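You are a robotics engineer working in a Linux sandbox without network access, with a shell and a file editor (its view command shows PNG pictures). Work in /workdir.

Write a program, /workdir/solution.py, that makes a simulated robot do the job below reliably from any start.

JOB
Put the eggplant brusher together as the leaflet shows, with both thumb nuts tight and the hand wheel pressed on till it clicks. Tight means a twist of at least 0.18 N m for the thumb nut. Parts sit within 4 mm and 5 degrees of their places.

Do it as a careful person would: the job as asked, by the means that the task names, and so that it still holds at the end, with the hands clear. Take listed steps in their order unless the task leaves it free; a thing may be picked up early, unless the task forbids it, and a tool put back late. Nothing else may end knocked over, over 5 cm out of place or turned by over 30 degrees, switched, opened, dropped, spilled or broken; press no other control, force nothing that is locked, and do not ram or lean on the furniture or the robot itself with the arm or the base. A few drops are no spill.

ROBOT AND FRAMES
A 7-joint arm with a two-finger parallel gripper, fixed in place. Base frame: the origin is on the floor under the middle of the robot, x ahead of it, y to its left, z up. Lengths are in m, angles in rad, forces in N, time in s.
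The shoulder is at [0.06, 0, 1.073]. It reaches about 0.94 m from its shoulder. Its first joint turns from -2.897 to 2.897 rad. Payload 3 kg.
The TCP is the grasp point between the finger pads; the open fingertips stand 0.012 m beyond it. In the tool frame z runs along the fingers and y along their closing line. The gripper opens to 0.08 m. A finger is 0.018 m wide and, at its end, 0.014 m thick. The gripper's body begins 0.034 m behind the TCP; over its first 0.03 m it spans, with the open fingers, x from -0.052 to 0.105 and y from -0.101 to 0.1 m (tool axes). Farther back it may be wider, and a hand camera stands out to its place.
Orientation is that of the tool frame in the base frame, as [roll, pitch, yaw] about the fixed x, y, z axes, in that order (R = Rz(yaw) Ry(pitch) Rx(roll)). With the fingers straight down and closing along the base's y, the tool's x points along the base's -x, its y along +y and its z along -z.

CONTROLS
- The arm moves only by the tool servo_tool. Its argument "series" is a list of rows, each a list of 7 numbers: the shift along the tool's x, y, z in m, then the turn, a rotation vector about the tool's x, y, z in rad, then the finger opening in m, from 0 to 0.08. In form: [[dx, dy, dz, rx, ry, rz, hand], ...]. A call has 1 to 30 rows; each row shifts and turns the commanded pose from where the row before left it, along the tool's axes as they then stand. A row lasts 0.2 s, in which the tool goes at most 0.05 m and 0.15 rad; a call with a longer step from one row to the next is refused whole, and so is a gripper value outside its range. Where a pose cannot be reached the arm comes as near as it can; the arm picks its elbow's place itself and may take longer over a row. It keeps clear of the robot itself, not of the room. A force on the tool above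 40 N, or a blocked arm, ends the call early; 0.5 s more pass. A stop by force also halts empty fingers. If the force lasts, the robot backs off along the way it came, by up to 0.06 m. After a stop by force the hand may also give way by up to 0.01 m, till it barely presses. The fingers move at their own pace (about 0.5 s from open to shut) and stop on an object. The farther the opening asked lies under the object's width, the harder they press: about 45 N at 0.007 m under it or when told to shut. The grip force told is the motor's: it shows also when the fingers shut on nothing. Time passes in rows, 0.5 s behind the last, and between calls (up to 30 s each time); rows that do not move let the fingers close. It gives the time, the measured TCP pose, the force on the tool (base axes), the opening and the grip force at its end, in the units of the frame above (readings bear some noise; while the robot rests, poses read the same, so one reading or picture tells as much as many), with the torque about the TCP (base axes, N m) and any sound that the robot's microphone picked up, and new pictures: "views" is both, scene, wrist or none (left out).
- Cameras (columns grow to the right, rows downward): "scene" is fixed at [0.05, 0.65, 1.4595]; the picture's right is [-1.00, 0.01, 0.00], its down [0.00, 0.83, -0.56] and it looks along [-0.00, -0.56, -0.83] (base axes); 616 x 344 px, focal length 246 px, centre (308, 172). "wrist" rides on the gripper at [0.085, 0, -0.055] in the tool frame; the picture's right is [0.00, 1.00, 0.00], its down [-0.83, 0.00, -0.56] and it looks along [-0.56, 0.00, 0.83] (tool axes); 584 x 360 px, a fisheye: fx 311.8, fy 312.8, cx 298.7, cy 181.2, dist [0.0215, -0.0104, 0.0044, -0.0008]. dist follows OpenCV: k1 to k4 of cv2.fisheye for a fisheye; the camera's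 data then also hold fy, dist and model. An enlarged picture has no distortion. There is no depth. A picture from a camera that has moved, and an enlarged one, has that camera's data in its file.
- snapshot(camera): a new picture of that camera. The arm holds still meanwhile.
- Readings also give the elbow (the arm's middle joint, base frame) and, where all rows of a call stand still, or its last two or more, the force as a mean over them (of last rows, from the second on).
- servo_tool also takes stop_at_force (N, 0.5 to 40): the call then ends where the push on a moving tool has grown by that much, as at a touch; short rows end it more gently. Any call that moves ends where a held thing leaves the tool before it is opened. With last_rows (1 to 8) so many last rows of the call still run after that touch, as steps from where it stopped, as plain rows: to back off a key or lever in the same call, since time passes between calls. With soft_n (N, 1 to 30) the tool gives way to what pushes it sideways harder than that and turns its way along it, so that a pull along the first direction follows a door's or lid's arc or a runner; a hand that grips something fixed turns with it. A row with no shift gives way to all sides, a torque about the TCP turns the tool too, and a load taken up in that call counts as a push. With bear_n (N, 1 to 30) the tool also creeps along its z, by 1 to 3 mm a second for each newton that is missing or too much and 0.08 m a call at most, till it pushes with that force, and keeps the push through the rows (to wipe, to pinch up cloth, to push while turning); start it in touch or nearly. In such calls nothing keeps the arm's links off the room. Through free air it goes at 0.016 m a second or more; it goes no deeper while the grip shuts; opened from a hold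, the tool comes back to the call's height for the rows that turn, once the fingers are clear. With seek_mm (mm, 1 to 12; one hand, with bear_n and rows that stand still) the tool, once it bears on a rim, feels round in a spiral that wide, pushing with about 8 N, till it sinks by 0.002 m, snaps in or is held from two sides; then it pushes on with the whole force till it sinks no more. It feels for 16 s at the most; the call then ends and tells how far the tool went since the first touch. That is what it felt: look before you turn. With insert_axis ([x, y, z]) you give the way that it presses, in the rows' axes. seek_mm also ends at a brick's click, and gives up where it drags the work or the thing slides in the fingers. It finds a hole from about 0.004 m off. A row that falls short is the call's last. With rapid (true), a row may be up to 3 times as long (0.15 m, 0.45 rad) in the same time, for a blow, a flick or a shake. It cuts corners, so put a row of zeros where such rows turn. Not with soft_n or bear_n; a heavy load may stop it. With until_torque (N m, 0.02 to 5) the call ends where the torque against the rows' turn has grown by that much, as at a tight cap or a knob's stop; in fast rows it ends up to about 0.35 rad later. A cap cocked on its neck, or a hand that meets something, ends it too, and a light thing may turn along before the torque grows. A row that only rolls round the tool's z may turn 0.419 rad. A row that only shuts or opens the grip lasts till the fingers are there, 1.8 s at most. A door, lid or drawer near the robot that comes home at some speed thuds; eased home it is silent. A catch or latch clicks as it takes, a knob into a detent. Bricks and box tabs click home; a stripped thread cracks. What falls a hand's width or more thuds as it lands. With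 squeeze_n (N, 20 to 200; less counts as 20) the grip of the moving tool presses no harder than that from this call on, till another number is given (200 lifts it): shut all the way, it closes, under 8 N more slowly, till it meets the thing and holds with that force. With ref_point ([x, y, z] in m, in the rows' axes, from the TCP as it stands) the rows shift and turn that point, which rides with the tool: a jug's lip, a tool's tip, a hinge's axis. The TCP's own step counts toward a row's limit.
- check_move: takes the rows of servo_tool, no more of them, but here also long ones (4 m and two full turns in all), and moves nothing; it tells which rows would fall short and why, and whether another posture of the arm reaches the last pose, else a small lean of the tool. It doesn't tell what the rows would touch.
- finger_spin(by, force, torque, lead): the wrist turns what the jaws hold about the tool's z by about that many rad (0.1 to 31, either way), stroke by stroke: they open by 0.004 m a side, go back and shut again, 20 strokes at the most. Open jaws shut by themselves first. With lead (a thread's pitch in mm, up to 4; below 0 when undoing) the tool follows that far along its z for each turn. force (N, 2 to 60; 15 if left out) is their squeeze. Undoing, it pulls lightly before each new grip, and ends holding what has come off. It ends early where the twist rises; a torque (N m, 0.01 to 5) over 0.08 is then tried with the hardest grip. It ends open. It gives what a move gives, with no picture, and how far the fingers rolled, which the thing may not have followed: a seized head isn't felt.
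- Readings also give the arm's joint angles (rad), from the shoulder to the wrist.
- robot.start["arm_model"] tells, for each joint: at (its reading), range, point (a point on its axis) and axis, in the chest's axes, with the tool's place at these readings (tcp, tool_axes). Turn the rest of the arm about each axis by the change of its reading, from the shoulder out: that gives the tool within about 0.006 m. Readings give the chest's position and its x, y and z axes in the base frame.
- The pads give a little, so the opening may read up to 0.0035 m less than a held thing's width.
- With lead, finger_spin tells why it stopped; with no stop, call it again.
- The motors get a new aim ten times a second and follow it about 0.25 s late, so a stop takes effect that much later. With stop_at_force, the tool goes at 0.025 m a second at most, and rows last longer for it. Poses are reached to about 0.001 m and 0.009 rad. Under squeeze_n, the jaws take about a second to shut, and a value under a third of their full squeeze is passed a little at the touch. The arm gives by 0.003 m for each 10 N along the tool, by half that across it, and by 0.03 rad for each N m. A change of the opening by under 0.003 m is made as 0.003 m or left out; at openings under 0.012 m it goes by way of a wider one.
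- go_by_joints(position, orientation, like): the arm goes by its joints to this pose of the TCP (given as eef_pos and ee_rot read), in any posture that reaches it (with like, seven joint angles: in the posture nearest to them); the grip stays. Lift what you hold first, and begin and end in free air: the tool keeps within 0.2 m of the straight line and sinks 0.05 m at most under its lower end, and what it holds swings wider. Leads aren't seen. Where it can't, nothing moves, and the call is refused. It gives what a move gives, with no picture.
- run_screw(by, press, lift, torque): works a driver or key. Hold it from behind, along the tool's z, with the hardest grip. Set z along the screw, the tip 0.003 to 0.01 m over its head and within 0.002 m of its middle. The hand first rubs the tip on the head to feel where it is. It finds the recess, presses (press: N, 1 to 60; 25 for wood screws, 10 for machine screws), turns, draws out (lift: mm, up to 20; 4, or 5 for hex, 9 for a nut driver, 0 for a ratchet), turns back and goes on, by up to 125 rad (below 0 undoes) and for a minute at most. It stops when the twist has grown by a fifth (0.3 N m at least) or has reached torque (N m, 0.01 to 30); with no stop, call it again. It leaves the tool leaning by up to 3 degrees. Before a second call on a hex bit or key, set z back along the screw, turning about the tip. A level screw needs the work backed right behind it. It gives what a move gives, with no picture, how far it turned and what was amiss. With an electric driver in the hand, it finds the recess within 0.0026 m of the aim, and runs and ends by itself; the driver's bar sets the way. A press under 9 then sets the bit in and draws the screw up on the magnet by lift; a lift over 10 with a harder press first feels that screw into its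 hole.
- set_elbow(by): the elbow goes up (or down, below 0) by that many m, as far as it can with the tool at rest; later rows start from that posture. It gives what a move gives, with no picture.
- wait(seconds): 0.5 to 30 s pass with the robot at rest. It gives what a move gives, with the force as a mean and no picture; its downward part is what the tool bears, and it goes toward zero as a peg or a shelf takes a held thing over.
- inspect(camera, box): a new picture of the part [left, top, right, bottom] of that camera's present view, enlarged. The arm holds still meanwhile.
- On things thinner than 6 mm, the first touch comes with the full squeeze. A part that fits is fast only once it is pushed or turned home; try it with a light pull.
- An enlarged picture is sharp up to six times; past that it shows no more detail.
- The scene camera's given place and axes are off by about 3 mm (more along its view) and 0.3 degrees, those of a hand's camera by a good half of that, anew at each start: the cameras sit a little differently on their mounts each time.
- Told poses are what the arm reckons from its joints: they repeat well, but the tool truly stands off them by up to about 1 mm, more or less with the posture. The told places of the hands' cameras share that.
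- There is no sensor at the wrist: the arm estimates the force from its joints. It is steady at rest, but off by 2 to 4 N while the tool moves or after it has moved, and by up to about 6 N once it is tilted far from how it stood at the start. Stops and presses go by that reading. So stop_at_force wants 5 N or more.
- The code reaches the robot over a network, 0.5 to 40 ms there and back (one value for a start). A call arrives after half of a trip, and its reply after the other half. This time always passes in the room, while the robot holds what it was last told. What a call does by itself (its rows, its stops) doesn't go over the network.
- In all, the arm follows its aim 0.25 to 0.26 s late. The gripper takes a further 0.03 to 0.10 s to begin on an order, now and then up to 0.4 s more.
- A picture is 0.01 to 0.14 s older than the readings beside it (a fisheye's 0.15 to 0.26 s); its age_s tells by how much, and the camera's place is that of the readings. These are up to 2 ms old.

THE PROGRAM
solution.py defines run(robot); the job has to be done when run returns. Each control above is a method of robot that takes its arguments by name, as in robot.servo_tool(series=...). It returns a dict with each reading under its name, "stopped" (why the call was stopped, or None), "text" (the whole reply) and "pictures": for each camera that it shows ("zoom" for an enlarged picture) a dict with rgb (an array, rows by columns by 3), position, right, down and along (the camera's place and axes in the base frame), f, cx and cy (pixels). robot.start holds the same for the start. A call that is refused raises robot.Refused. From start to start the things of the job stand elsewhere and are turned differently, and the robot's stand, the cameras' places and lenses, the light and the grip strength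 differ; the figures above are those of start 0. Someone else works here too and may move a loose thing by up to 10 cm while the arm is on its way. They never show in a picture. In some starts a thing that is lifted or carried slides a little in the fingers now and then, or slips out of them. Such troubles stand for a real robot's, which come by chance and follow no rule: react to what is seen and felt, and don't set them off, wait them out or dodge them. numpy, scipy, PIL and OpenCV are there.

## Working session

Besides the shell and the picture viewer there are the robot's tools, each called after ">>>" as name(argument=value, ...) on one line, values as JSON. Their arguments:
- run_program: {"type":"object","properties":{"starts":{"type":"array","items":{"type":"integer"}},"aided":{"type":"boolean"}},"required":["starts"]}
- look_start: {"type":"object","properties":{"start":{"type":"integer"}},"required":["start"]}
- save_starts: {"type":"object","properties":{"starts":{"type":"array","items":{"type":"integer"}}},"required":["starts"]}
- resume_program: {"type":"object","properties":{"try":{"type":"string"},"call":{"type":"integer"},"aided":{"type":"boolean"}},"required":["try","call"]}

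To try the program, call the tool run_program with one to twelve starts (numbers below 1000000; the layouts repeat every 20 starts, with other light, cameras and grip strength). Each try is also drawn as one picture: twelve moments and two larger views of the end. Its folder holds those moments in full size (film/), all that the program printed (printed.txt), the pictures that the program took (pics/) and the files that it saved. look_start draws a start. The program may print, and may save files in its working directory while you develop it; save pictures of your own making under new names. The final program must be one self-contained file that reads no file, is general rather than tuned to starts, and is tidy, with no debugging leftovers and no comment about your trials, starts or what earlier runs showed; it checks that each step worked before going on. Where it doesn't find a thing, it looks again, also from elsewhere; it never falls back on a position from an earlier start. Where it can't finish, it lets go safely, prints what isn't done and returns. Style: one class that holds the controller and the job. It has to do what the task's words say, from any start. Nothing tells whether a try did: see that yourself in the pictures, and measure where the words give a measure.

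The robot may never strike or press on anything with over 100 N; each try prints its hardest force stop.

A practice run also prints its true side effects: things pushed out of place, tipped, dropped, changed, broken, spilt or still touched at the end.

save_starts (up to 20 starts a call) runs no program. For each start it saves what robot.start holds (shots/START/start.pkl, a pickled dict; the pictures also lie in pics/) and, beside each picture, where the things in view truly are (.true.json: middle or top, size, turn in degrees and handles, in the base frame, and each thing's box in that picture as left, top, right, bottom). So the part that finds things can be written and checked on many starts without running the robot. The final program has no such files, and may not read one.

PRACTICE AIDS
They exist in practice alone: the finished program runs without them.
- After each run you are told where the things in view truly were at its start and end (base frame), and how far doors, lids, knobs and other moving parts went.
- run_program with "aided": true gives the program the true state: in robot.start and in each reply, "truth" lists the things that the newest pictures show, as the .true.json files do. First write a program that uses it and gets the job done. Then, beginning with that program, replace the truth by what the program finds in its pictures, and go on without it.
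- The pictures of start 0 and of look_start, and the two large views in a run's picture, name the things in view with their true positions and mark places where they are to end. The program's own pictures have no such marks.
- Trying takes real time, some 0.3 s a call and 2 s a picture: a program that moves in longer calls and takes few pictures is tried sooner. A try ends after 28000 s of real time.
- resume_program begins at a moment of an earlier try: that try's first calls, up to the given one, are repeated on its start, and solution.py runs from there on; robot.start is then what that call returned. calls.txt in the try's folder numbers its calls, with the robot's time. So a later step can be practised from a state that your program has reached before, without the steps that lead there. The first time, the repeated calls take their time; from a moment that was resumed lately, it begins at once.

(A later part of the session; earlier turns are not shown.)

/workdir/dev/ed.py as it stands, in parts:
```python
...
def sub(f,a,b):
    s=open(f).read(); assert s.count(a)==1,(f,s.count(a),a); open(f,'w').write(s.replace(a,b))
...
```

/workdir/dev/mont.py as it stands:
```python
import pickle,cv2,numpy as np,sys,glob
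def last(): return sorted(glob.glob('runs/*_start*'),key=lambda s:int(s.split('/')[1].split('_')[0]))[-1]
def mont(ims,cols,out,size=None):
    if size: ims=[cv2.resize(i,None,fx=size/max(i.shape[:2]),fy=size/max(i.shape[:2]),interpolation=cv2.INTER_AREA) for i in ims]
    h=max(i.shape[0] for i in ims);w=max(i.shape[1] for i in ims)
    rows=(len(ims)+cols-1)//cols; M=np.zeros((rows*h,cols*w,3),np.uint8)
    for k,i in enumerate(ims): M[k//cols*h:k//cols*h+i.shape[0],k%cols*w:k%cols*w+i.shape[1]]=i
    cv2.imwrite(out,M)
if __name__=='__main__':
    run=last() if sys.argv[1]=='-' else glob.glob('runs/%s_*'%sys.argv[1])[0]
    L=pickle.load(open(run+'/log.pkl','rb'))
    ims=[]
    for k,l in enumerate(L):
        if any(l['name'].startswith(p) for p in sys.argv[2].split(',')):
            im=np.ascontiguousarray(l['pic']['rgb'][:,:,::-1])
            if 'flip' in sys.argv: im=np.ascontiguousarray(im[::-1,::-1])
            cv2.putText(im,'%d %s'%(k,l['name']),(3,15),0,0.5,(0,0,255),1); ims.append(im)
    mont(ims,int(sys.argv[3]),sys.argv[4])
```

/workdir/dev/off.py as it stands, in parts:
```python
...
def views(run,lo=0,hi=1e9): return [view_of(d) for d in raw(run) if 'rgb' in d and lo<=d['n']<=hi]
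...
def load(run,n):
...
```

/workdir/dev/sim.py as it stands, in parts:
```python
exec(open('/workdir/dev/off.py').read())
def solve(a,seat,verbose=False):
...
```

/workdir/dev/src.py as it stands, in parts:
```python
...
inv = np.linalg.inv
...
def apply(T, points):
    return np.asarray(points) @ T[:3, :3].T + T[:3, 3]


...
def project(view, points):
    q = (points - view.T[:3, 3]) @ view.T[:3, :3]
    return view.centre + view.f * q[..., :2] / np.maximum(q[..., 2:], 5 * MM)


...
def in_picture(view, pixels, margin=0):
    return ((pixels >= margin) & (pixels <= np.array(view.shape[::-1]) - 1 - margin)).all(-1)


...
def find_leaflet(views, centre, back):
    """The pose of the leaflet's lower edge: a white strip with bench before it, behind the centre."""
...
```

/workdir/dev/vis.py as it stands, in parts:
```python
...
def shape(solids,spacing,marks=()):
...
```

```bash
cd /workdir && cat dev/off.py | head -60; cat dev/hook.py | head -150
```

```text
import pickle,glob,sys,os,time; sys.path.insert(0,'/workdir/dev')
exec(''.join(open('/workdir/dev/%s.py'%n).read() for n in('a_geometry','b_parts','c_vision','d_job')))
from mont import mont
def raw(run): return pickle.load(open(glob.glob('/workdir/runs/%s*'%run)[0]+'/views.pkl','rb'))
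def view_of(d):
    t=d['told']; v=make_view(dict(rgb=d['rgb'],position=t[:3,3],right=t[:3,0],down=t[:3,1],along=t[:3,2],f=d['f'],cx=d['centre'][0]+.5,cy=d['centre'][1]+.5),d['gains'],inv(t)@d['T'],d['near']); v.d=d; return v
def views(run,lo=0,hi=1e9): return [view_of(d) for d in raw(run) if 'rgb' in d and lo<=d['n']<=hi]
def things(v,*but): return [Bag(name=n,kind=PARTS.get(n) or (LEAFLET if n=='leaflet' else ROLLER_REST),T=T,seat=None) for n,T in v.d['things'] if n not in but]
def fmt(T): return '[%s | %s]'%(' '.join('%.1f'%v for v in T[:3,3]*1000),' '.join('%.1f'%v for v in np.degrees(turn_vector(T[:3,:3]))))
def draw(view,items):
    im=np.ascontiguousarray(view.rgb[:,:,::-1]).copy()
    for kind,T,col in items:
        for u in project(view,apply(T,kind.points[visible_edges(view,kind,T,[])])): cv2.circle(im,(int(u[0]*16),int(u[1]*16)),12,col,-1,cv2.LINE_AA,4)
    return im
def hsv(v): return cv2.cvtColor(cv2.GaussianBlur(v.rgb.astype(np.float32),(0,0),1.0)*v.d['gains'],cv2.COLOR_RGB2HSV)
def load(run,n):
    d=pickle.load(open(glob.glob('/workdir/runs/%s*'%run)[0]+'/state_%d.pkl'%n,'rb')); st=pickle.load(open('/workdir/shots/0/start.pkl','rb'))
    a=Assembler(Bag(start=st)); d.pop('n')
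    for t,(T,seat,home,dropped) in zip(a.things,d.pop('things')):
        t.T,t.home,t.dropped=T,home,dropped; t.seat=next((x for x in SEATS if x.name==seat),None)
        if t.seat: a.frame.kind=joined(a.frame.kind,t.kind,home)
    a.leaflet.T=d.pop('leaflet'); a.fixtures=[Bag(name='roller rest',kind=ROLLER_REST,T=T) for T in d.pop('fixtures')]
    a.area=hull(np.vstack([apply(t.T,t.kind.corners) for t in a.things[:-2] if t.T is not None])); d.setdefault('station',a.frame.T); d.setdefault('centre',d['station'][:3,3]); vars(a).update(d)
    if apply(inv(a.board.T),a.centre)[1]<0: a.board.T=a.board.T@pose(R=angles(z=180))
    return a
def top(a,extra=(),size=400):
    im=np.full((size,size,3),255,np.uint8); C=inv(a.frame.T); s=size/0.7
    px=lambda p:np.int32((apply(C,p)[:,:2]*(1,-1)+(0,-.05))*s+size/2)
    cv2.polylines(im,[px(np.c_[a.outline,np.full(len(a.outline),a.bench)])],True,(255,0,0))
    for b,T,col in [(t.kind.blocks,t.T,(0,0,0)) for t in a.others()]+list(extra):
        for c in block_corners(gather([(b,T)])): cv2.polylines(im,[cv2.convexHull(px(c))],True,col)
    return im

# ======== development hook ========
import time as _time, pickle as _pickle, traceback as _tb, os as _os
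_LOG=open('log.txt','w'); _N=[0]; _T0=_time.process_time(); _VIEWS=[]; _TRUTH={}
_NAME={'frame':'brusher frame','guard':'splash guard','wheel':'hand wheel','pan':'dirt pan','keeper':'bearing keeper','nut':'thumb nut','board':'fittings board','packet':'seed packet'}
def _log(*a): _LOG.write(" ".join(map(str,a))+"\n"); _LOG.flush()
def _fmt(T): return '[%s | %s]'%(' '.join('%.1f'%v for v in T[:3,3]*1000),' '.join('%.1f'%v for v in np.degrees(turn_vector(T[:3,:3]))))
def _draw(view,items,tag):
    im=np.ascontiguousarray(view.rgb[:,:,::-1]).copy()
    for kind,T,col in items:
        for u in project(view,apply(T,kind.points[visible_edges(view,kind,T,[])])): cv2.circle(im,(int(u[0]*16),int(u[1]*16)),14,col,-1,cv2.LINE_AA,4)
    _N[0]+=1; cv2.putText(im,'%d %s'%(_N[0],tag),(3,15),0,0.55,(0,0,255),2); cv2.imwrite('d%03d_%s.jpg'%(_N[0],tag.replace(' ','_')),im)
def _err(t):
    c=apply(t.T,t.kind.middle); tr=[x for x in _TRUTH.get(_NAME.get(t.name,t.name),[])]
    if not tr: return ''
    x=min(tr,key=lambda x:norm(c-x['centre'])); return 'err %s'%np.round((c-x['centre'])*1000,1)
class _Robot:
    def __init__(s,r): s.r=r; s.start=r.start; s.Refused=r.Refused; s.n=0
    def __getattr__(s,name):
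        def f(**k):
            s.n+=1
            try: rep=getattr(s.r,name)(**k)
            except s.r.Refused as e: _log('   #%d %s REFUSED %s'%(s.n,name,e)); raise
            if rep.get('truth'):
                d={}
                for t in rep['truth']:
                    if 'size' in t: d.setdefault(t['name'],[]).append(t)
                _TRUTH.update(d)
            if rep.get('stopped') and 'as much as was asked' not in rep['stopped']: _log('   #%d %s STOP %s'%(s.n,name,rep['stopped']))
            extra=[l for l in rep.get('text','').split('\n') if l.split(':')[0] not in('clock','eef_pos','ee_rot','force','ft_torque','finger_gap','finger_force','joint angles','elbow','chest position','chest axes',"joints allow a turn about the tool's z of",'stops so far','mean force','') and not l.startswith('stopped')]
            if name=='finger_spin': extra+=['j %s z %.4f gap %.1f'%(np.round(rep['joint angles'],2),rep['eef_pos'][2],rep['finger_gap']*1000)]+[l for l in rep['text'].split('\n') if l.startswith('joints allow')]
            if extra and name not in('inspect','snapshot'): _log('   #%d %s: %s'%(s.n,name,' / '.join(extra)[:400]))
            return rep
        return f
_LAST=[]
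def print(*a): _log('  P:',*a)
_oldso=Assembler.set_opening
def _so(s,o):
    n=s.robot.n; _oldso(s,o)
    if s.robot.n>n+1: _log('   #%d SLOW GRIP to %.1f: gap %.1f force %.0f'%(s.robot.n,o*1000,s.state['finger_gap']*1000,s.state['finger_force']))
Assembler.set_opening=_so
def _wrap(name,after=None,before=None,quiet=False):
    old=getattr(Assembler,name)
    def new(self,*a,**k):
        t=_time.process_time(); n=self.robot.n; b=before(self,*a) if before else None
        if not quiet and name not in('plan_seat','plan_aside','plan_drag','plan_pull'): _LAST[:]=[]
        try: r=old(self,*a,**k)
        except Setback as e:
            _log('%s #%d-%d SETBACK %s'%(name,n,self.robot.n,e))
            if after and name in('locate','survey','confirm','still_there'): after(self,None,b,*a)
            raise
        x=after(self,r,b,*a) if after else ''
        if x is not None: _log(('  ' if quiet else '')+'%s #%d-%d %.1fs'%(name,n,self.robot.n,_time.process_time()-t),x)
        return r
    setattr(Assembler,name,new)
def _drawall(s,t,tag):
    for v in _LAST: _draw(v,[(x.kind,x.T,(255,0,255) if x is t or t is None else (255,255,0)) for x in s.others() if x.name not in('leaflet','roller rest') and (t is None or x is t or not x.seat)],tag)
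def _after_locate(s,r,b,t):
    _drawall(s,t,'loc '+t.name)
    return '%s tilt %.1f z %.1f %s d%d'%(t.name,np.degrees(np.arccos(min(t.T[2,2],1))),(t.T[2,3]-s.bench)*1000,_err(t),_N[0]) if t.T is not None else ''
def _after_survey(s,r,b,*a):
    _drawall(s,None,'survey')
    return ' '.join('%s:%s'%(t.name[:3],'?' if t.T is None else '%.0f'%norm(np.array(_err(t)[5:-1].split() or [0],float))) for t in s.things if not t.seat)+' d%d'%_N[0]
def _after_plan(s,p,b,t,*a):
    if t is s.held and p: return None
    return t.name+(' none' if not p else ' cost %.0f lean %.0f/%.0f at %s margin %.1f/%.1f'%(p.cost,lean(t.T@p.grip),lean(p.goal@p.grip),np.round(p.grip[:3,3]*1000),p.margin*1000,p.release*1000))
_FITS=[]
_oldfit=fit_edges
def fit_edges(*a,**k):
    r=_oldfit(*a,**k); _FITS.append(r); del _FITS[:-12]; return r
def _after_hold(s,r,b,*a):
    P=s.tool; T=P@b; now=P@s.hold.seen; d=inv(P)@now@inv(T)@P
    _draw(_LAST[-1],[(s.held.kind,T,(0,255,0)),(s.held.kind,now,(255,0,255))],'hold '+s.held.name)
    return '%s gap %.1f %s q%.2f d%d'%('REF' if a else 'SLID' if norm(d[:3,3])>.0012 or norm(turn_vector(d[:3,:3]))>.03 else 'firm',s.state['finger_gap']*1000,_fmt(d),r,_N[0])
_FIT=[None]
def _after_rem(s,fit,b,t,views,spread):
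    _FIT[0]=fit
    if fit.denied: return 'DENIED %s f%.2f q%.2f seen %.2f'%(t.name,fit.filled,fit.quality,fit.seen)
def _fs(): f=_FIT[0]; return 'q%.2f f%.2f seen %.2f d%d'%(f.quality,f.filled,f.seen,_N[0])
def _after_frame(s,r,b,*a):
    _draw(_LAST[-1],[(s.frame.kind,s.frame.T,(255,0,255))],'frame'); return _fmt(inv(b)@s.frame.T)+_fs()
def _after_there(s,r,b,t):
    _draw(_LAST[-1],[(t.kind,_FIT[0].T,(255,0,255))],'there'); return _fmt(inv(t.T)@_FIT[0].T)+_fs()
def _after_confirm(s,r,b,t,seat,home):
    if s.frame.T is None: return ''
    _drawall(s,t,'confirm '+t.name); x='%s %s %s'%(seat.name,_fmt(inv(s.frame.T@home)@_FIT[0].T),_fs())
    if not t.seat: _log('   '+x)
    return x
for _n,_f in dict(find_frame=None,calibrate=lambda s,r,b:'bench %.4f mount %s %s'%(s.bench,_fmt(s.mount),_err(s.frame)),survey=_after_survey,locate=_after_locate,plan_seat=_after_plan,plan_aside=_after_plan,plan_drag=lambda s,r,b,*a:r and 'way %s lean %.0f cost %.0f'%(np.round(r.way*1000),lean(r.touch),r.cost),plan_pull=lambda s,r,b,*a:r and r.first and 'leeway %.1f at %s move %s'%(r.leeway*1000,np.round(r.first.grip[:3,3]*1000),_fmt(inv(s.frame.T)@r.first.move@s.frame.T)),shift_frame=lambda s,r,b,*a:_fmt(s.frame.T),pick=None,slot_in=lambda s,r,b,*a:'short %.1f'%(s.shortfall(*a)*1000),draw_back=None,insert=lambda s,r,b,*a:'short %.1f force %s'%(s.shortfall(*a)*1000,s.state['force']),set_down=None,drag=None,tighten=None,press_on=lambda s,r,b,*a:'short %.1f force %s heard %s'%(s.shortfall(*a)*1000,s.state['force'],s.state.get('heard')),confirm=_after_confirm,recover=None).items():
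    if hasattr(Assembler,_n): _wrap(_n,_f)
_wrap('check_hold',_after_hold,lambda s,*a:s.hold.seen,True); _wrap('sight_frame',_after_frame,lambda s,*a:s.frame.T,True); _wrap('still_there',_after_there,None,True); _wrap('remeasure',_after_rem,None,True)
_oldpic=Assembler.picture
def _pic(s,*a):
    v=_oldpic(s,*a)
    if v:
        _LAST.append(v)
        if KEEP: _VIEWS.append(dict(n=s.robot.n,T=v.T,told=v.told,f=v.f,centre=v.centre,rgb=v.rgb,near=v.near,tool=s.tool,gains=s.gains,held=s.held and (s.held.name,s.hold.T),things=[(t.name,t.T) for t in s.others()],load=[t.name for t in s.things if t.seat],outline=s.outline,bench=s.bench,truth=dict(_TRUTH)))
    return v
Assembler.picture=_pic
_oldfp=Assembler.fit_part
def _fp(s,seat):
    if KEEP and not s.held:
        d={k:getattr(s,k) for k in('mount','bench','outline','station','centre','area','gains','camera','arm','chest','shoulder','lens','aim','opening')}
        d['things']=[(t.T,t.seat and t.seat.name,t.home,t.dropped) for t in s.things]; d['leaflet']=s.leaflet.T; d['fixtures']=[f.T for f in s.fixtures]; d['n']=s.robot.n
        _pickle.dump(d,open('state_%d.pkl'%s.robot.n,'wb'))
    _log('--- %s try %d at #%d'%(seat.name,s.tries,s.robot.n))
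    if not any(t.seat is seat for t in s.things): return _oldfp(s,seat)
Assembler.fit_part=_fp
def _resume(robot,path):
    d=_pickle.load(open(path,'rb')); robot.start=dict(robot.start); robot.start.setdefault('arm_model',d['arm']); robot.start['pictures']={'wrist':d['lens']}; robot.start.setdefault('chest position',d['chest'])
    a=Assembler(robot); robot.n=d.pop('n')
    for t,(T,seat,home,dropped) in zip(a.things,d.pop('things')):
        t.T,t.home,t.dropped=T,home,dropped; t.seat=next((x for x in SEATS if x.name==seat),None)
        if t.seat: a.frame.kind=joined(a.frame.kind,t.kind,home)
    a.leaflet.T=d.pop('leaflet'); a.fixtures=[Bag(name='roller rest',kind=ROLLER_REST,T=T) for T in d.pop('fixtures')]
    a.area=hull(np.vstack([apply(t.T,t.kind.corners) for t in a.things[:-2] if t.T is not None])); d.setdefault('station',a.frame.T); d.setdefault('centre',d['station'][:3,3]); vars(a).update(d); a.set_up=lambda:None; return a
RESUME=None
def run(robot):
    a=_resume(_Robot(robot),RESUME) if RESUME else Assembler(_Robot(robot))
    try: a.assemble()
    except Exception: _log(_tb.format_exc()); __import__('builtins').print(_tb.format_exc()[-200:])
    finally:
        _log('calls',a.robot.n,'cpu %.0f'%(_time.process_time()-_T0))
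        if KEEP: _pickle.dump(_VIEWS,open('views.pkl','wb'))
KEEP=True
```

```bash
cd /workdir && cat dev/c_vision.py
```

```text
# ---------------------------------------------------------------- vision

FOUND = 0.52  # the score from which a fit counts as the thing
SURE = 0.68  # and from which nothing else can pass for it
FREE = (15, 15, 15, 20, 20, 20)  # spreads of a fit: mm along, degrees about x, y, z
LOOSE = (8, 8, 6, 15, 15, 10)
LEVEL = (8, 8, 0.5, 0.1, 0.1, 5)
KNOWN = (2, 2, 1, 2, 2, 2)
STANDING = (2, 2, 0.1, 0.05, 0.05, 1)


def white_balance(rgb):
    """Channel gains that give the blue bench its standard colour; None if too little of it shows."""
    pixels = cv2.blur(rgb, (5, 5))[::3, ::3].reshape(-1, 3).astype(np.float32) + 1
    bright = pixels[pixels.min(1) >= np.percentile(pixels.min(1), 80)]
    r, g, b = (pixels / np.median(bright, 0)).T
    blue = (b > 1.2 * r) & (b < 1.9 * r) & (g > 1.08 * r) & (b > g) & (b > 0.25)
    return np.float32([0.375, 0.46, 0.53]) / np.median(pixels[blue], 0) if blue.mean() > 0.03 else None


def colour_masks(rgb, gains):
    balanced = cv2.GaussianBlur(rgb.astype(np.float32), (0, 0), 1.0) * gains
    h, s, v = cv2.split(cv2.cvtColor(balanced, cv2.COLOR_RGB2HSV))
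    printed = np.uint8(((h > 85) & (h < 130) | (h > 245) & (h < 310)) & (s > 0.25))
    cv2.drawContours(printed, cv2.findContours(printed, cv2.RETR_EXTERNAL, cv2.CHAIN_APPROX_SIMPLE)[0], -1, 1, -1)
    yellow = (h > 37) & (h < 85) & ((s > 0.42) | (s > 0.2) & (v > 0.85))
    dark = (v < 0.7) & (s < 0.12) | (v < 0.42) & (s < 0.17) | (v < 0.25) & (s < 0.25) | (v < 0.15) & (s < 0.45)
    glare = rgb[..., :2].min(2) > 222
    labels = cv2.connectedComponents(np.uint8(glare))[1]
    gleam = glare & ~np.isin(labels, np.r_[labels[[0, -1]].ravel(), labels[:, [0, -1]].ravel()])
    vague = glare | (v < 0.22) | (h > 85) & (h < 130) & (s > 0.5)  # glare, deep shade and mirrored green
    return {
        "green": (h > 130) & (h < 180) & (s > 0.25),
        "yellow": yellow,
        "brass": yellow | ((h < 120) & (s > 0.72) | gleam) & (printed == 0),  # it mirrors what is around it
        "orange": (h > 20) & (h < 37) & (s > 0.6) | (h > 15) & (h < 22) & (s > 0.45),
        "red": ((h < 12) | (h > 340)) & (s > 0.3) | (h < 20) & (s > 0.55),
        "wood": (h > 15) & (h < 42) & (s > 0.22) & (s < 0.62),
        "dark": cv2.morphologyEx(np.uint8(dark), cv2.MORPH_OPEN, np.ones((5, 5), np.uint8)) > 0,
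        "white": (s < 0.17) & (v > 0.25),
        "bench": (h > 185) & (h < 230) & (s > 0.18) & (v > 0.22) & (v < 0.85),
        "print": printed > 0,
        "maybe": vague,
        "maybe orange": vague | (h > 8) & (h < 28) & (s > 0.25),  # what is behind the guard shows through
        "any": v >= 0,
    }


def doubtful(view, colour):
    """Where a view can't tell whether a thing of some colour is there."""
    return view.masks.get("maybe " + colour, view.masks["maybe"])


def make_view(picture, gains, mount, near):
    """A pinhole picture with its camera; mount corrects the camera's told pose, near are the hand's blocks."""
    axes = np.array([picture["right"], picture["down"], picture["along"]]).T
    told = pose(picture["position"], turn(turn_vector(axes)))
    rgb = picture["rgb"]
    return Bag(told=told, T=told @ mount, f=picture["f"], centre=np.array([picture["cx"], picture["cy"]]) - 0.5,
               rgb=rgb, tone=cv2.GaussianBlur(np.sqrt(rgb.astype(np.float32) + 4), (0, 0), 0.8),
               masks=colour_masks(rgb, gains), shape=rgb.shape[:2], near=near, field=np.ones(rgb.shape[:2], bool))


def project(view, points):
    q = (points - view.T[:3, 3]) @ view.T[:3, :3]
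    return view.centre + view.f * q[..., :2] / np.maximum(q[..., 2:], 5 * MM)


def on_level(view, pixels, height):
    """Where the rays of the pixels meet a level plane."""
    flat = (np.asarray(pixels) - view.centre) / view.f
    rays = np.concatenate([flat, np.ones_like(flat[..., :1])], -1) @ view.T[:3, :3].T
    return view.T[:3, 3] + rays * (height - view.T[2, 3]) / np.minimum(rays[..., 2:], -0.05)


def in_picture(view, pixels, margin=0):
    return ((pixels >= margin) & (pixels <= np.array(view.shape[::-1]) - 1 - margin)).all(-1)


def pixels_per_m(view, point):
    return view.f / max((point - view.T[:3, 3]) @ view.T[:3, 2], 0.03)


def has_colour(views, colour, points):
    """Which points show the colour in one of the views."""
    found = np.zeros(points.shape[:-1], bool)
    for view in views:
        pixels = project(view, points)
        inside = in_picture(view, pixels)
        u, v = np.round(pixels[inside]).astype(int).T
        found[inside] |= view.masks[colour][v, u]
    return found


def paint(shape, outlines):
    """A mask of the convex hulls of some sets of pixels."""
    mask = np.zeros(shape, np.uint8)
    for pixels in outlines:
        cv2.fillConvexPoly(mask, cv2.convexHull(np.int32(np.clip(pixels, -4000, 4000) * 8)), 1, shift=3)
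    return mask > 0


def outlines(view, kind, T):
    return [project(view, apply(T, solid.corners)) for solid in kind.painted]


def evidence(view, kind, others, floor):
    """Where a view shows the kind's colour and no other thing claims it, and where it plainly doesn't."""
    corners = block_corners(gather([(view.near, np.eye(4))] + [(t.kind.blocks, t.T) for t in others]))
    ahead = ((corners - view.T[:3, 3]) @ view.T[:3, 2]).min(1) > 5 * MM
    covered = paint(view.shape, project(view, corners[ahead & (corners[..., 2].max(1) > floor)]))
    coloured = np.any([view.masks[colour] for colour in kind.colours], 0)
    own = coloured & ~paint(view.shape, project(view, block_corners(view.near)))
    for colour in {t.kind.colour for t in others}:
        own &= ~(view.masks[colour] & paint(view.shape, [o for t in others if t.kind.colour == colour
                                                         for o in outlines(view, t.kind, t.T)]))
    return own, ~coloured & ~covered & ~doubtful(view, kind.colour)


def stamp(view, kind, T, scale):
    """The outline of a thing, filled, and a band round it, at a scale of the picture; with their corner pixel."""
    pixels = [(o + 0.5) * scale - 0.5 for o in outlines(view, kind, T)]
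    band = max(2, int(round(4 * MM * scale * pixels_per_m(view, T[:3, 3]))))
    corner = np.floor(np.vstack(pixels).min(0)).astype(int) - band - 1
    size = np.minimum(np.ceil(np.vstack(pixels).max(0)).astype(int) + band + 2 - corner, 400)
    inside = paint(tuple(size[::-1]), [p - corner for p in pixels]).astype(np.float32)
    rim = cv2.dilate(inside, np.ones((2 * band + 1,) * 2, np.uint8)) - inside
    return inside / max(inside.sum(), 1), rim / max(rim.sum(), 1), corner


def shrink(view, kind, others, level):
    """The evidence of a view, scaled down to what the kind's size calls for."""
    across = kind.size * pixels_per_m(view, on_level(view, view.centre, level))
    side = int(np.clip((45 + 150 * kind.size) / across, 0.1, 1) * view.shape[1])
    scale = side / view.shape[1]
    size = (side, int(round(view.shape[0] * scale)))
    own, lacking = (cv2.resize(m.astype(np.float32), size, interpolation=cv2.INTER_AREA)
                    for m in evidence(view, kind, others, level + 10 * MM))
    return Bag(view=view, scale=scale, own=own, lacking=lacking, whole=np.ones_like(own))


def window(image, corner, shape):
    return cv2.warpAffine(image, np.float32([[1, 0, -corner[0]], [0, 1, -corner[1]]]), shape[::-1],
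                          flags=cv2.INTER_NEAREST)


def agreement(maps, kind, T):
    """How well the colour fills the thing's outline and stops there (up to 1), and how much of it shows."""
    total = seen = 0.0
    for m in maps:
        if (apply(T, kind.middle) - m.view.T[:3, 3]) @ m.view.T[:3, 2] < 0.03:
            continue
        inside, rim, corner = stamp(m.view, kind, T, m.scale)
        own, lacking = window(m.own, corner, inside.shape), window(m.lacking, corner, inside.shape)
        shown = ((own + lacking) * inside).sum()
        spill = (own * rim).sum() / max((window(m.whole, corner, rim.shape) * rim).sum(), 0.05)
        total += ((own - lacking) * inside).sum() - shown * spill
        seen += shown
    return total / max(seen, 0.7), seen


def resting(kind, R, point, level):
    """The pose of a thing that lies on a level with its middle over a point."""
    T = pose((0, 0, 0), R)
    return shifted(T, [*(point - R @ kind.middle)[:2], level - apply(T, kind.corners)[:, 2].min()])


def best_overlap(m, kind, R, point, level, radius):
    """Slides the outline of a thing that lies turned by R over a view, round a point; the best (score, pose)."""
    T = resting(kind, R, point, level)
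    reach = int(radius * pixels_per_m(m.view, point) * m.scale) + 2
    inside, rim, corner = stamp(m.view, kind, T, m.scale)
    own, lacking = (window(image, corner - reach, tuple(np.add(inside.shape, 2 * reach))) for image in (m.own, m.lacking))
    score = cv2.matchTemplate(own - lacking, inside, cv2.TM_CCORR) - cv2.matchTemplate(own, rim, cv2.TM_CCORR)
    _, value, _, at = cv2.minMaxLoc(score)
    middle = apply(T, kind.middle)
    pixel = project(m.view, middle) + (np.array(at) - reach) / m.scale
    return value + favour(kind, T), shifted(T, on_level(m.view, pixel, middle[2]) - middle)


def likely_poses(m, kind, point, level):
    """Distinct poses round a point whose outlines suit a view."""
    found = sorted((best_overlap(m, kind, angles(z=yaw) @ rest, point, level, kind.size / 2) for rest in kind.rests
                    for yaw in range(0, 1 if kind.axis is not None and abs(rest[2, kind.axis]) > 0.9 else kind.yaws, 18)),
                   key=lambda f: -f[0])
    chosen = []
    for value, T in found:
        if len(chosen) < 8 and value > max(found[0][0] - 0.25, 0) and all(attitude_gap(kind, T, c) > 40 for c in chosen):
            chosen.append(max((best_overlap(m, kind, angles(z=yaw) @ T[:3, :3], apply(T, kind.middle), level, kind.size / 10)
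                               for yaw in (-8, -4, 0, 4, 8)), key=lambda f: f[0])[1])
    return chosen


def favour(kind, T):
    """A thing most likely lies its usual way."""
    return 0.05 * (T[2, 2] > 0.95 or kind.axis == 0 and abs(T[2, 0]) < 0.2)


def attitude_gap(kind, A, B):
    """The angle in degrees between two poses of a thing; a round thing's own spin doesn't count."""
    if kind.axis is None:
        return np.degrees(norm(turn_vector(A[:3, :3].T @ B[:3, :3])))
    return np.degrees(np.arccos(np.clip(A[:3, kind.axis] @ B[:3, kind.axis], -1, 1)))


def visible_edges(view, kind, T, around):
    eye = apply(inv(T), view.T[:3, 3])
    toward = unit(eye - kind.points)
    a, b = (toward * kind.first).sum(1), (toward * kind.second).sum(1)
    points = apply(T, kind.points)
    index = np.flatnonzero(np.where(kind.sharp, np.maximum(a, b) > 0.02, a * b < 0)
                           & in_picture(view, project(view, points), 4))
    index = index[~behind_solids(kind.solids, kind.points[index], eye)]
    return index[~behind_blocks(gather([(view.near, np.eye(4))] + around), points[index], view.T[:3, 3])]


def match_edges(view, kind, T, index, reach):
    """For edge points of the model: the offset in pixels to the edge in the picture, its worth and its slope."""
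    points = apply(T, kind.points[index])
    pixels = project(view, points)
    along = unit(project(view, points + kind.tangents[index] @ T[:3, :3].T * MM) - pixels)
    across = np.c_[-along[:, 1], along[:, 0]]
    steps = np.arange(-int(reach) - 4, int(reach) + 5)
    line = np.float32(pixels[:, None] + steps[:, None] * across[:, None])
    tones = sum(cv2.remap(view.tone, line + np.float32(side * along[:, None]), None, cv2.INTER_LINEAR,
                          borderMode=cv2.BORDER_REPLICATE) for side in (-1.5, 0, 1.5)) / 3
    own = cv2.remap(np.uint8(view.masks[kind.colour] | doubtful(view, kind.colour)), line, None, cv2.INTER_NEAREST)
    slope = norm(tones[:, 2:] - tones[:, :-2], axis=2)
    before, here, after = slope[:, :-2], slope[:, 1:-1], slope[:, 2:]
    worth = np.where(cv2.dilate(own, np.ones((1, 7), np.uint8))[:, 2:-2] | kind.bare[index, None], 1.0, 0.3)
    peaks = ((here >= before) & (here > after)) * worth * np.minimum(here, 1.5)
    peaks *= np.exp(-0.5 * (steps[2:-2] / reach) ** 2)
    best = np.arange(len(points)), peaks.argmax(1)
    before, here, after = before[best], here[best], after[best]
    offset = steps[2:-2][best[1]] + np.clip(0.5 * (before - after) / np.minimum(before - 2 * here + after, -1e-6), -0.5, 0.5)
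    q = (points - view.T[:3, 3]) @ view.T[:3, :3]
    gradient = (np.c_[across, -(across * q[:, :2]).sum(1) / q[:, 2]] * view.f / q[:, 2:]) @ view.T[:3, :3].T
    return points, offset, (peaks[best] > 0) * worth[best] * np.clip((here - 0.15) / 0.5, 0, 1), gradient


def fit_edges(views, kind, T, pivot, spread, around, reaches=(5, 3.5, 2.5, 1.5, 1, 0.6, 0.4), mount=None):
    """Moves a pose till the model's edges lie on those of the views; gives it with the share that do.

    spread: how far it may plausibly shift (mm) along and turn (degrees) about the axes of pivot.
    reaches: how far (mm) to look for an edge in each round. With a mount, that is fitted too, in place.
    """
    sigma = np.r_[np.array(spread[:3]) * MM, np.radians(spread[3:]), [] if mount is None else [3 * MM] * 3 + [0.004] * 3]
    x, local, quality = np.zeros(len(sigma)), inv(pivot) @ T, 0.0
    for count, reach in enumerate(reaches):
        if count % 3 == 0:
            shown = [(v, i) for v in views for i in [visible_edges(v, kind, T, around)] if len(i) > 5]
        if not shown:
            break
        rows = []
        for view, index in shown:
            pixels = float(np.clip(reach * MM * pixels_per_m(view, T[:3, 3]), 2, 30))
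            points, offset, worth, g = match_edges(view, kind, T, index, pixels)
            A, C = pivot[:3, :3], view.T[:3, :3]
            rows.append(np.c_[offset, worth, np.full(len(g), pixels), g @ A,
                              np.cross(points - apply(pivot, x[:3]), g) @ A,
                              -g @ C, -np.cross(points - view.T[:3, 3], g) @ C])
        rows = np.vstack(rows)
        offset, worth, pixels, J = rows[:, 0], rows[:, 1], rows[:, 2], rows[:, 3:3 + len(x)]
        step = np.zeros(len(x))
        for share in (1, 2, 3, 3):
            w = worth / (1 + ((offset - J @ step) * share / pixels) ** 2) ** 2 / 4
            step = np.linalg.solve(J.T @ (J * w[:, None]) + np.diag(sigma ** -2), J.T @ (w * offset) - x / sigma ** 2)
        x += step
        T = pivot @ pose(x[:3], turn(x[3:6])) @ local
        quality = float(np.mean(worth * (np.abs(offset - J @ step) < np.maximum(pixels * 0.75, 1.2))))
        if mount is not None:
            mount[:] = mount @ pose(step[6:9], turn(step[9:]))
            for view in views:
                view.T = view.told @ mount
    return unspun(kind, T, pivot @ local), quality


def unspun(kind, T, like):
    """A round thing's pose without the spin about its own axis that it has against another pose."""
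    if kind.axis is None:
        return T
    old, new = like[:3, kind.axis], T[:3, kind.axis]
    return pose(T[:3, 3], turn(unit(np.cross(old, new)) * np.radians(attitude_gap(kind, like, T))) @ like[:3, :3])


def edge_tally(views, kind, T, around):
    """How many edge points of the model the views bear out, and how many should show."""
    matched = count = 0
    for view in views:
        index = visible_edges(view, kind, T, around)
        if len(index):
            reach = max(2.0, 0.8 * MM * pixels_per_m(view, T[:3, 3]))
            _, offset, worth, _ = match_edges(view, kind, T, index, reach)
            matched, count = matched + (worth * (np.abs(offset) < reach)).sum(), count + len(index)
    return np.array([matched, count])


def has_room(kind, T, others):
    """Whether a thing can be at a pose without cutting into another; holders are drawn too coarsely to tell."""
    solid = [(t.kind.blocks, t.T) for t in others if t.kind.colour not in ("wood", "any")]
    return not solid or kind.colour == "wood" or clearance(T[None], kind.blocks, gather(solid))[0] > -0.005


def measure(views, maps, kind, T, others, spread):
    """Fits a lying thing near a pose; the score joins the agreement of its outline and of its edges."""
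    around = [(t.kind.blocks, t.T) for t in others]
    T, quality = fit_edges(views, kind, T, pose(apply(T, kind.middle)), spread, around)
    filled, seen = agreement(maps, kind, T)
    return Bag(T=T, score=(filled + quality) / 2 + favour(kind, T), filled=filled, quality=quality, seen=seen,
               denied=seen > 0.3 and filled * max(0.7 / seen, 1) + 2 * quality < 0.65)


def colour_patches(m, kind, level):
    """Where a view shows most of the kind's colour on the bench, as (amount, map, point)."""
    width = max(3, int(0.6 * kind.size * m.scale * pixels_per_m(m.view, on_level(m.view, m.view.centre, level))))
    own = m.own * cv2.resize(np.float32(m.view.field), m.own.shape[::-1])
    amount = cv2.blur(own, (width, width), borderType=cv2.BORDER_CONSTANT)
    for _ in range(4):
        _, value, _, at = cv2.minMaxLoc(amount)
        cv2.circle(amount, at, int(1.3 * width), 0, -1)
        if value > 0.04:
            yield value, m, on_level(m.view, np.array(at) / m.scale, level + kind.height / 2)


def jostle(views, maps, kind, best, others, merit):
    """Improves a poor fit by trying poses all round it, for a thing may have come to rest at any slant."""
    chance = np.random.default_rng(0)
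    for _ in range(80):
        if best.quality > 0.78 and merit(best) > 0.8:
            break
        middle, scale = apply(best.T, kind.middle), chance.uniform(0.3, 1)
        trials = [pose(middle + chance.normal(0, 0.1 * scale * kind.size, 3), turn(chance.normal(0, 0.35 * scale, 3)))
                  @ shifted(best.T, -middle) for _ in range(6)]
        fit = measure(views, maps, kind, max(trials, key=lambda T: agreement(maps, kind, T)[0]), others, FREE)
        best = max(best, fit, key=merit)
    return best


def first_guesses(maps, kind, level, heights, wanted):
    """The most promising poses at the patches of a kind's colour; wanted tells which points are worth a try."""
    def promise(T, height):
        filled, seen = agreement(maps, kind, T)
        return filled + favour(kind, T) + 0.1 * min(seen, 1.5) - 0.5 * abs(height), T

    tried, starts = [], []
    for _, m, point in sorted((p for m in maps for p in colour_patches(m, kind, level)), key=lambda p: -p[0]):
        if not wanted(point) or len(tried) == 10 or sum(norm(point - p) < kind.size / 2 for p in tried) > 1:
            continue
        tried.append(point)
        for T in likely_poses(m, kind, point, level):
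            middle = apply(T, kind.middle)
            u, v = np.clip(project(m.view, middle), 0, np.array(m.view.shape[::-1]) - 1).astype(int)
            ray = m.view.T[:3, 3] - middle
            if m.view.field[v, u]:
                starts.append(max((promise(shifted(T, ray * h / ray[2]), h) for h in heights), key=lambda s: s[0]))
    starts.sort(key=lambda s: -s[0])
    return [T for value, T in starts[:6] if value > max(starts[0][0] - 0.2, 0.15)]


def detect(views, kind, others, level, spread, heights=(0,), guess=None, least=FOUND, thorough=False, avoid=(),
           like=None):
    """Searches the views for a thing of a kind; the best find with at least some score, if there is one.

    With a guess of its pose it looks only near that, else anywhere but near the points to avoid.
    like: an earlier pose of a thing that can't have been turned right round since.
    """
    def wanted(point):
        if guess is None:
            return all(norm((point - other)[:2]) > kind.size / 2 for other in avoid)
        return norm((point - apply(guess, kind.middle))[:2]) < 0.03 + kind.size / 2

    def possible(fit):
        sunk = spread is LOOSE and apply(fit.T, kind.corners)[:, 2].min() < level - 0.012
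        return not sunk and has_room(kind, fit.T, others)

    def merit(fit):
        return fit.score + 0.1 * min(fit.seen, 1.5) - 0.3 * (not possible(fit))

    maps = [shrink(v, kind, others, level) for v in views]
    starts = first_guesses(maps, kind, level, heights, wanted) + [guess] * (guess is not None)
    if not starts:
        return None
    best = max((measure(views, maps, kind, T, others, spread) for T in starts), key=merit)
    if spread is LOOSE and least < SURE and (thorough or 0.3 < best.score < SURE):
        best = jostle(views, maps, kind, best, others, merit)
    if kind.twin is not None:
        around = [(t.kind.blocks, t.T) for t in others]
        gain = edge_tally(views, kind, best.T @ kind.twin, around) - edge_tally(views, kind, best.T, around)
        if gain[0] > 0.4 * gain[1] if like is None else attitude_gap(kind, best.T, like) > 90:
            best = measure(views, maps, kind, best.T @ kind.twin, others, spread)
    return best if best.score > least and best.seen > 0.3 and possible(best) else None


def follow_hold(view, kind, known, tool, around, doubt):
    """The pose of a thing between the fingers, and the share of its edges that bear it out.

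    It counts as still at the known pose unless another fits better by the doubt, and by more the less that
    one lies straight below it.
    """
    def share(T):
        matched, count = edge_tally([view], kind, T, around)
        return matched / max(count, expected, 1)

    def worth(T):
        slide = apply(T @ inv(known), tool[:3, 3]) - tool[:3, 3]
        odd = norm(slide - UP * min(slide[2], 0)) / MM + attitude_gap(kind, T, known) / (1 + sag / 2)
        return share(T) - min(0.015 * odd, 0.12)

    expected, sag = edge_tally([view], kind, known, around)[1], kind.sag
    firm = fit_edges([view], kind, known, tool, (0.3, 0.3, 0.3, 0.4, 0.5, 0.4), around, (1.5, 1, 0.6))[0]
    starts = [drawn(0, 0, z, angles(x=tip)) for tip, z in product({0, sag, -sag}, (0, 4, 8))]
    fits = [fit_edges([view], kind, tool @ start @ inv(tool) @ known, tool, (1, 0.5, 3, 1 + sag, 2, 1), around,
                      (3, 2.5, 1.5, 1, 0.6, 0.4))[0] for start in starts]
    starts = [drawn(0, 0, 0, angles(y=swing)) for swing in (0, 8, -8)]
    if max(map(share, fits)) < 0.65:
        starts += [drawn(x, 0, z, angles(y=swing)) for x, z, swing in product((0, 7, -7), (0, 6), (0, 15, -15, 28, -28))]
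    fits += [fit_edges([view], kind, tool @ start @ inv(tool) @ known, tool, (4, 0.5, 4, 1 + sag, 8, 1), around)[0]
             for start in starts]
    if max(map(share, fits)) < 0.8:
        fits += [fit_edges([view], kind, known @ drawn(0, way * y, 0), tool, (4, 0.5, 4, 1, 4, 1), around)[0]
                 for y in range(12, kind.slide + 1, 7) for way in (1, -1)]
    slid = max(fits, key=worth)
    T = slid if worth(slid) > max(share(firm) + doubt, 0.3) else firm
    return T, share(T)


def bench_points(view, level):
    """Where a view shows the blue bench top."""
    v, u = np.nonzero(cv2.erode(np.uint8(view.masks["bench"]), np.ones((7, 7), np.uint8))[::2, ::2])
    return on_level(view, np.c_[u, v] * 2.0, level)[:, :2]


def find_leaflet(views, centre, back):
    """The pose of the leaflet's lower edge: a white strip with bench before it, behind the centre."""
    best = 0, None
    for skew in np.arange(-12, 12.1, 1.5):
        R = angles(z=skew) @ np.c_[np.cross(back, UP), back, UP]
        x, y = np.meshgrid(np.arange(-0.5, 0.5, 0.005), np.arange(0.05, 0.4, 0.002))
        points = centre + np.dstack([x, y, 0 * x]) @ R.T
        edge = has_colour(views, "bench", points)[:-3] & has_colour(views, "white", points)[3:]
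        _, value, _, (i, j) = cv2.minMaxLoc(cv2.blur(np.float32(edge), (85, 3), borderType=cv2.BORDER_CONSTANT))
        if value > best[0]:
            best = value, pose(points[j + 2, i], R)
    return best[1] if best[0] > 0.25 else None
```

```bash
cd /workdir && export OMP_NUM_THREADS=1 && cat > dev/lf.py <<'E'
exec(open('/workdir/dev/off.py').read())
ims=[]
for run in sys.argv[1:]:
    f=sorted(glob.glob('/workdir/runs/%s*/state_*.pkl'%run),key=lambda s:int(s.split('_')[-1][:-4]))[0]; n=int(f.split('_')[-1][:-4])
    a=load(run,n); vs=[v for v in views(run,0,n) if v.d['n']>20]
    # rectified mosaic
    B=a.board.T; x,y=np.meshgrid(np.arange(-0.65,0.35,0.002),np.arange(0.6,-0.15,-0.002)); P=apply(B,np.dstack([x,y,0*x]))
    im=np.zeros(x.shape+(3,),np.uint8)
    for v in [vs[0],vs[-1]]+vs[1:-1]:
        px=project(v,P).astype(np.float32); ins=in_picture(v,px)&(px[...,1]<v.shape[0]*0.85); r=cv2.remap(v.rgb,px,None,cv2.INTER_LINEAR); im[ins]=r[ins][:,::-1]
    L=apply(inv(B)@a.leaflet.T,np.array([[-.215,0,0],[.215,0,0]])); q=np.int32(np.c_[(L[:,0]+.65)/.002,(0.6-L[:,1])/.002])
    cv2.line(im,tuple(map(int,q[0])),tuple(map(int,q[1])),(0,0,255),2); cv2.putText(im,run,(3,15),0,0.55,(0,0,255),2); ims.append(im)
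while len(ims)%3: ims.append(0*ims[0])
cv2.imwrite('v/a.png',np.vstack([np.hstack(ims[i:i+3]) for i in range(0,len(ims),3)]))
E
python3 dev/lf.py 042_start334 039_start294 042_start316 042_start308 042_start300 042_start325
```

```text
(no output)
```

View /workdir/v/a.png

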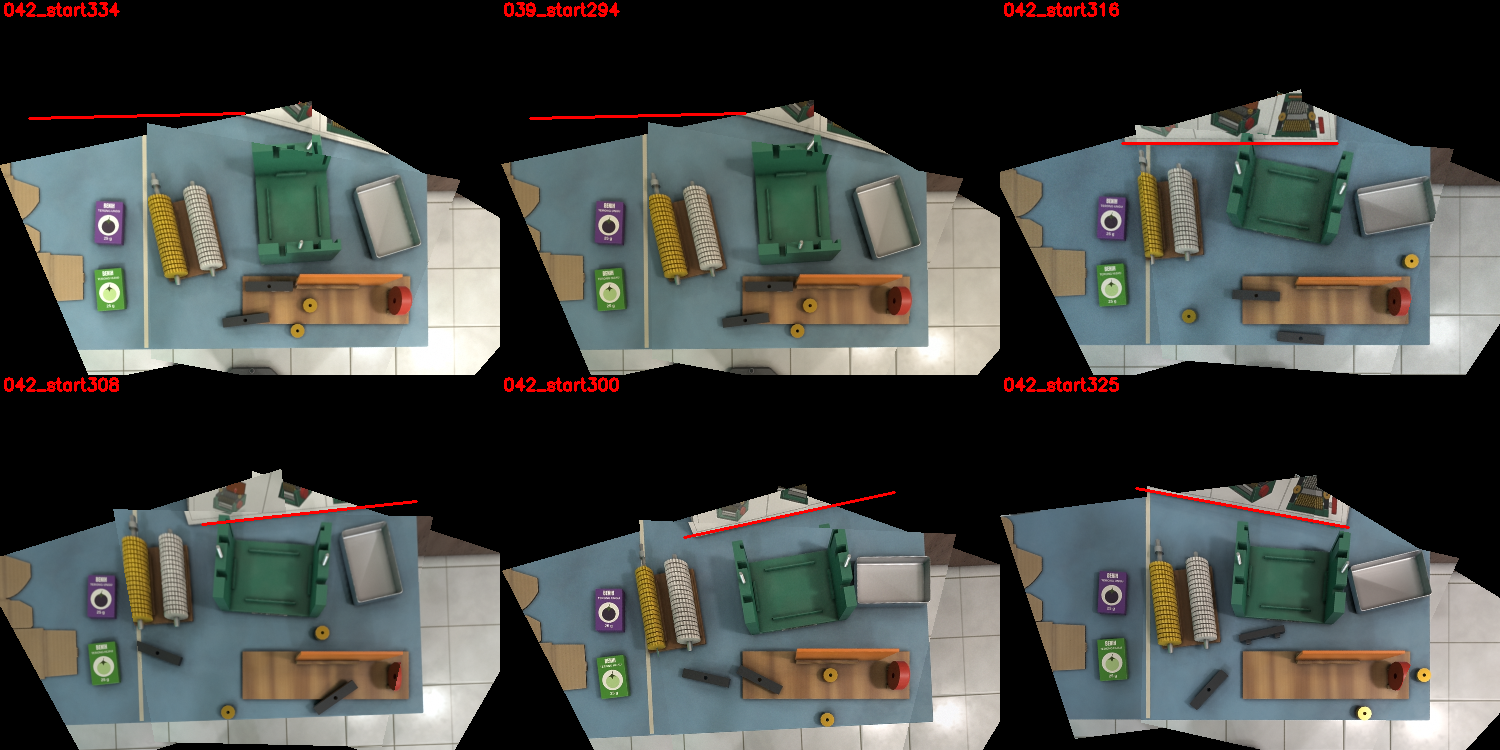

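```bash
cd /workdir && export OMP_NUM_THREADS=1 && cat dev/ed.py; grep -n RUNS dev/sim3.py | head -3; python3 - <<'E'
exec(open('/workdir/dev/ed.py').read())
sub(V,"np.arange(-12, 12.1, 1.5)","np.arange(-24, 24.1, 1.5)")
sub(V,"np.arange(-0.5, 0.5, 0.005), np.arange(0.05, 0.4, 0.002))","np.arange(-0.4, 0.4, 0.005), np.arange(0.05, 0.3, 0.002))")
E
cat > dev/lf.py <<'E'
exec(open('/workdir/dev/off.py').read())
ims=[]
for run in sys.argv[1:]:
    f=sorted(glob.glob('/workdir/runs/%s*/state_*.pkl'%run),key=lambda s:int(s.split('_')[-1][:-4]))[0]; n=int(f.split('_')[-1][:-4])
    a=load(run,n); vs=[v for v in views(run,0,n) if v.d['n']>20][:3]
    B=a.board.T; new=find_leaflet(vs,a.centre,B[:3,1])
    x,y=np.meshgrid(np.arange(-0.5,0.3,0.002),np.arange(0.5,0.05,-0.002)); P=apply(B,np.dstack([x,y,0*x]))
    im=np.zeros(x.shape+(3,),np.uint8)
    for v in [vs[0],vs[-1]]+vs[1:-1]:
        px=project(v,P).astype(np.float32); ins=in_picture(v,px)&(px[...,1]<v.shape[0]*0.85); r=cv2.remap(v.rgb,px,None,cv2.INTER_LINEAR); im[ins]=r[ins][:,::-1]
    for T,c in((a.leaflet.T,(0,0,255)),(new,(0,255,255))):
        if T is None: continue
        L=apply(inv(B)@T,np.array([[-.215,0,0],[.215,0,0]])); q=np.int32(np.c_[(L[:,0]+.5)/.002,(0.5-L[:,1])/.002])
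        cv2.line(im,tuple(map(int,q[0])),tuple(map(int,q[1])),c,1)
    cv2.putText(im,run,(3,15),0,0.55,(0,0,255),2); ims.append(im)
while len(ims)%4: ims.append(0*ims[0])
cv2.imwrite('v/a.png',np.vstack([np.hstack(ims[i:i+4]) for i in range(0,len(ims),4)]))
E
python3 dev/lf.py 042_start300 039_start301 042_start302 042_start303 039_start304 042_start325 042_start306 042_start307 042_start308 042_start309 039_start290 039_start291 039_start292 042_start313 042_start334 042_start335 042_start316 039_start297 039_start298 039_start299
```

```text
V='/workdir/dev/c_vision.py'; P='/workdir/dev/b_parts.py'; J='/workdir/dev/d_job.py'; G='/workdir/dev/a_geometry.py'; H='/workdir/dev/hook.py'
def sub(f,a,b):
    s=open(f).read(); assert s.count(a)==1,(f,s.count(a),a); open(f,'w').write(s.replace(a,b))
def between(f,a,b,new):
    """replace from the start of a up to (not including) b"""
    s=open(f).read(); assert s.count(a)==1,(f,s.count(a),a); i=s.index(a); j=s.index(b,i+1) if b else len(s); open(f,'w').write(s[:i]+new+s[j:])
2:RUNS=['036_start28%d'%i for i in range(10)]+['031_start250','031_start251','031_start252','035_start273','035_start274','036_start275','035_start276','036_start277','035_start278','035_start279']
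4:    a=first(RUNS[i]); 
```

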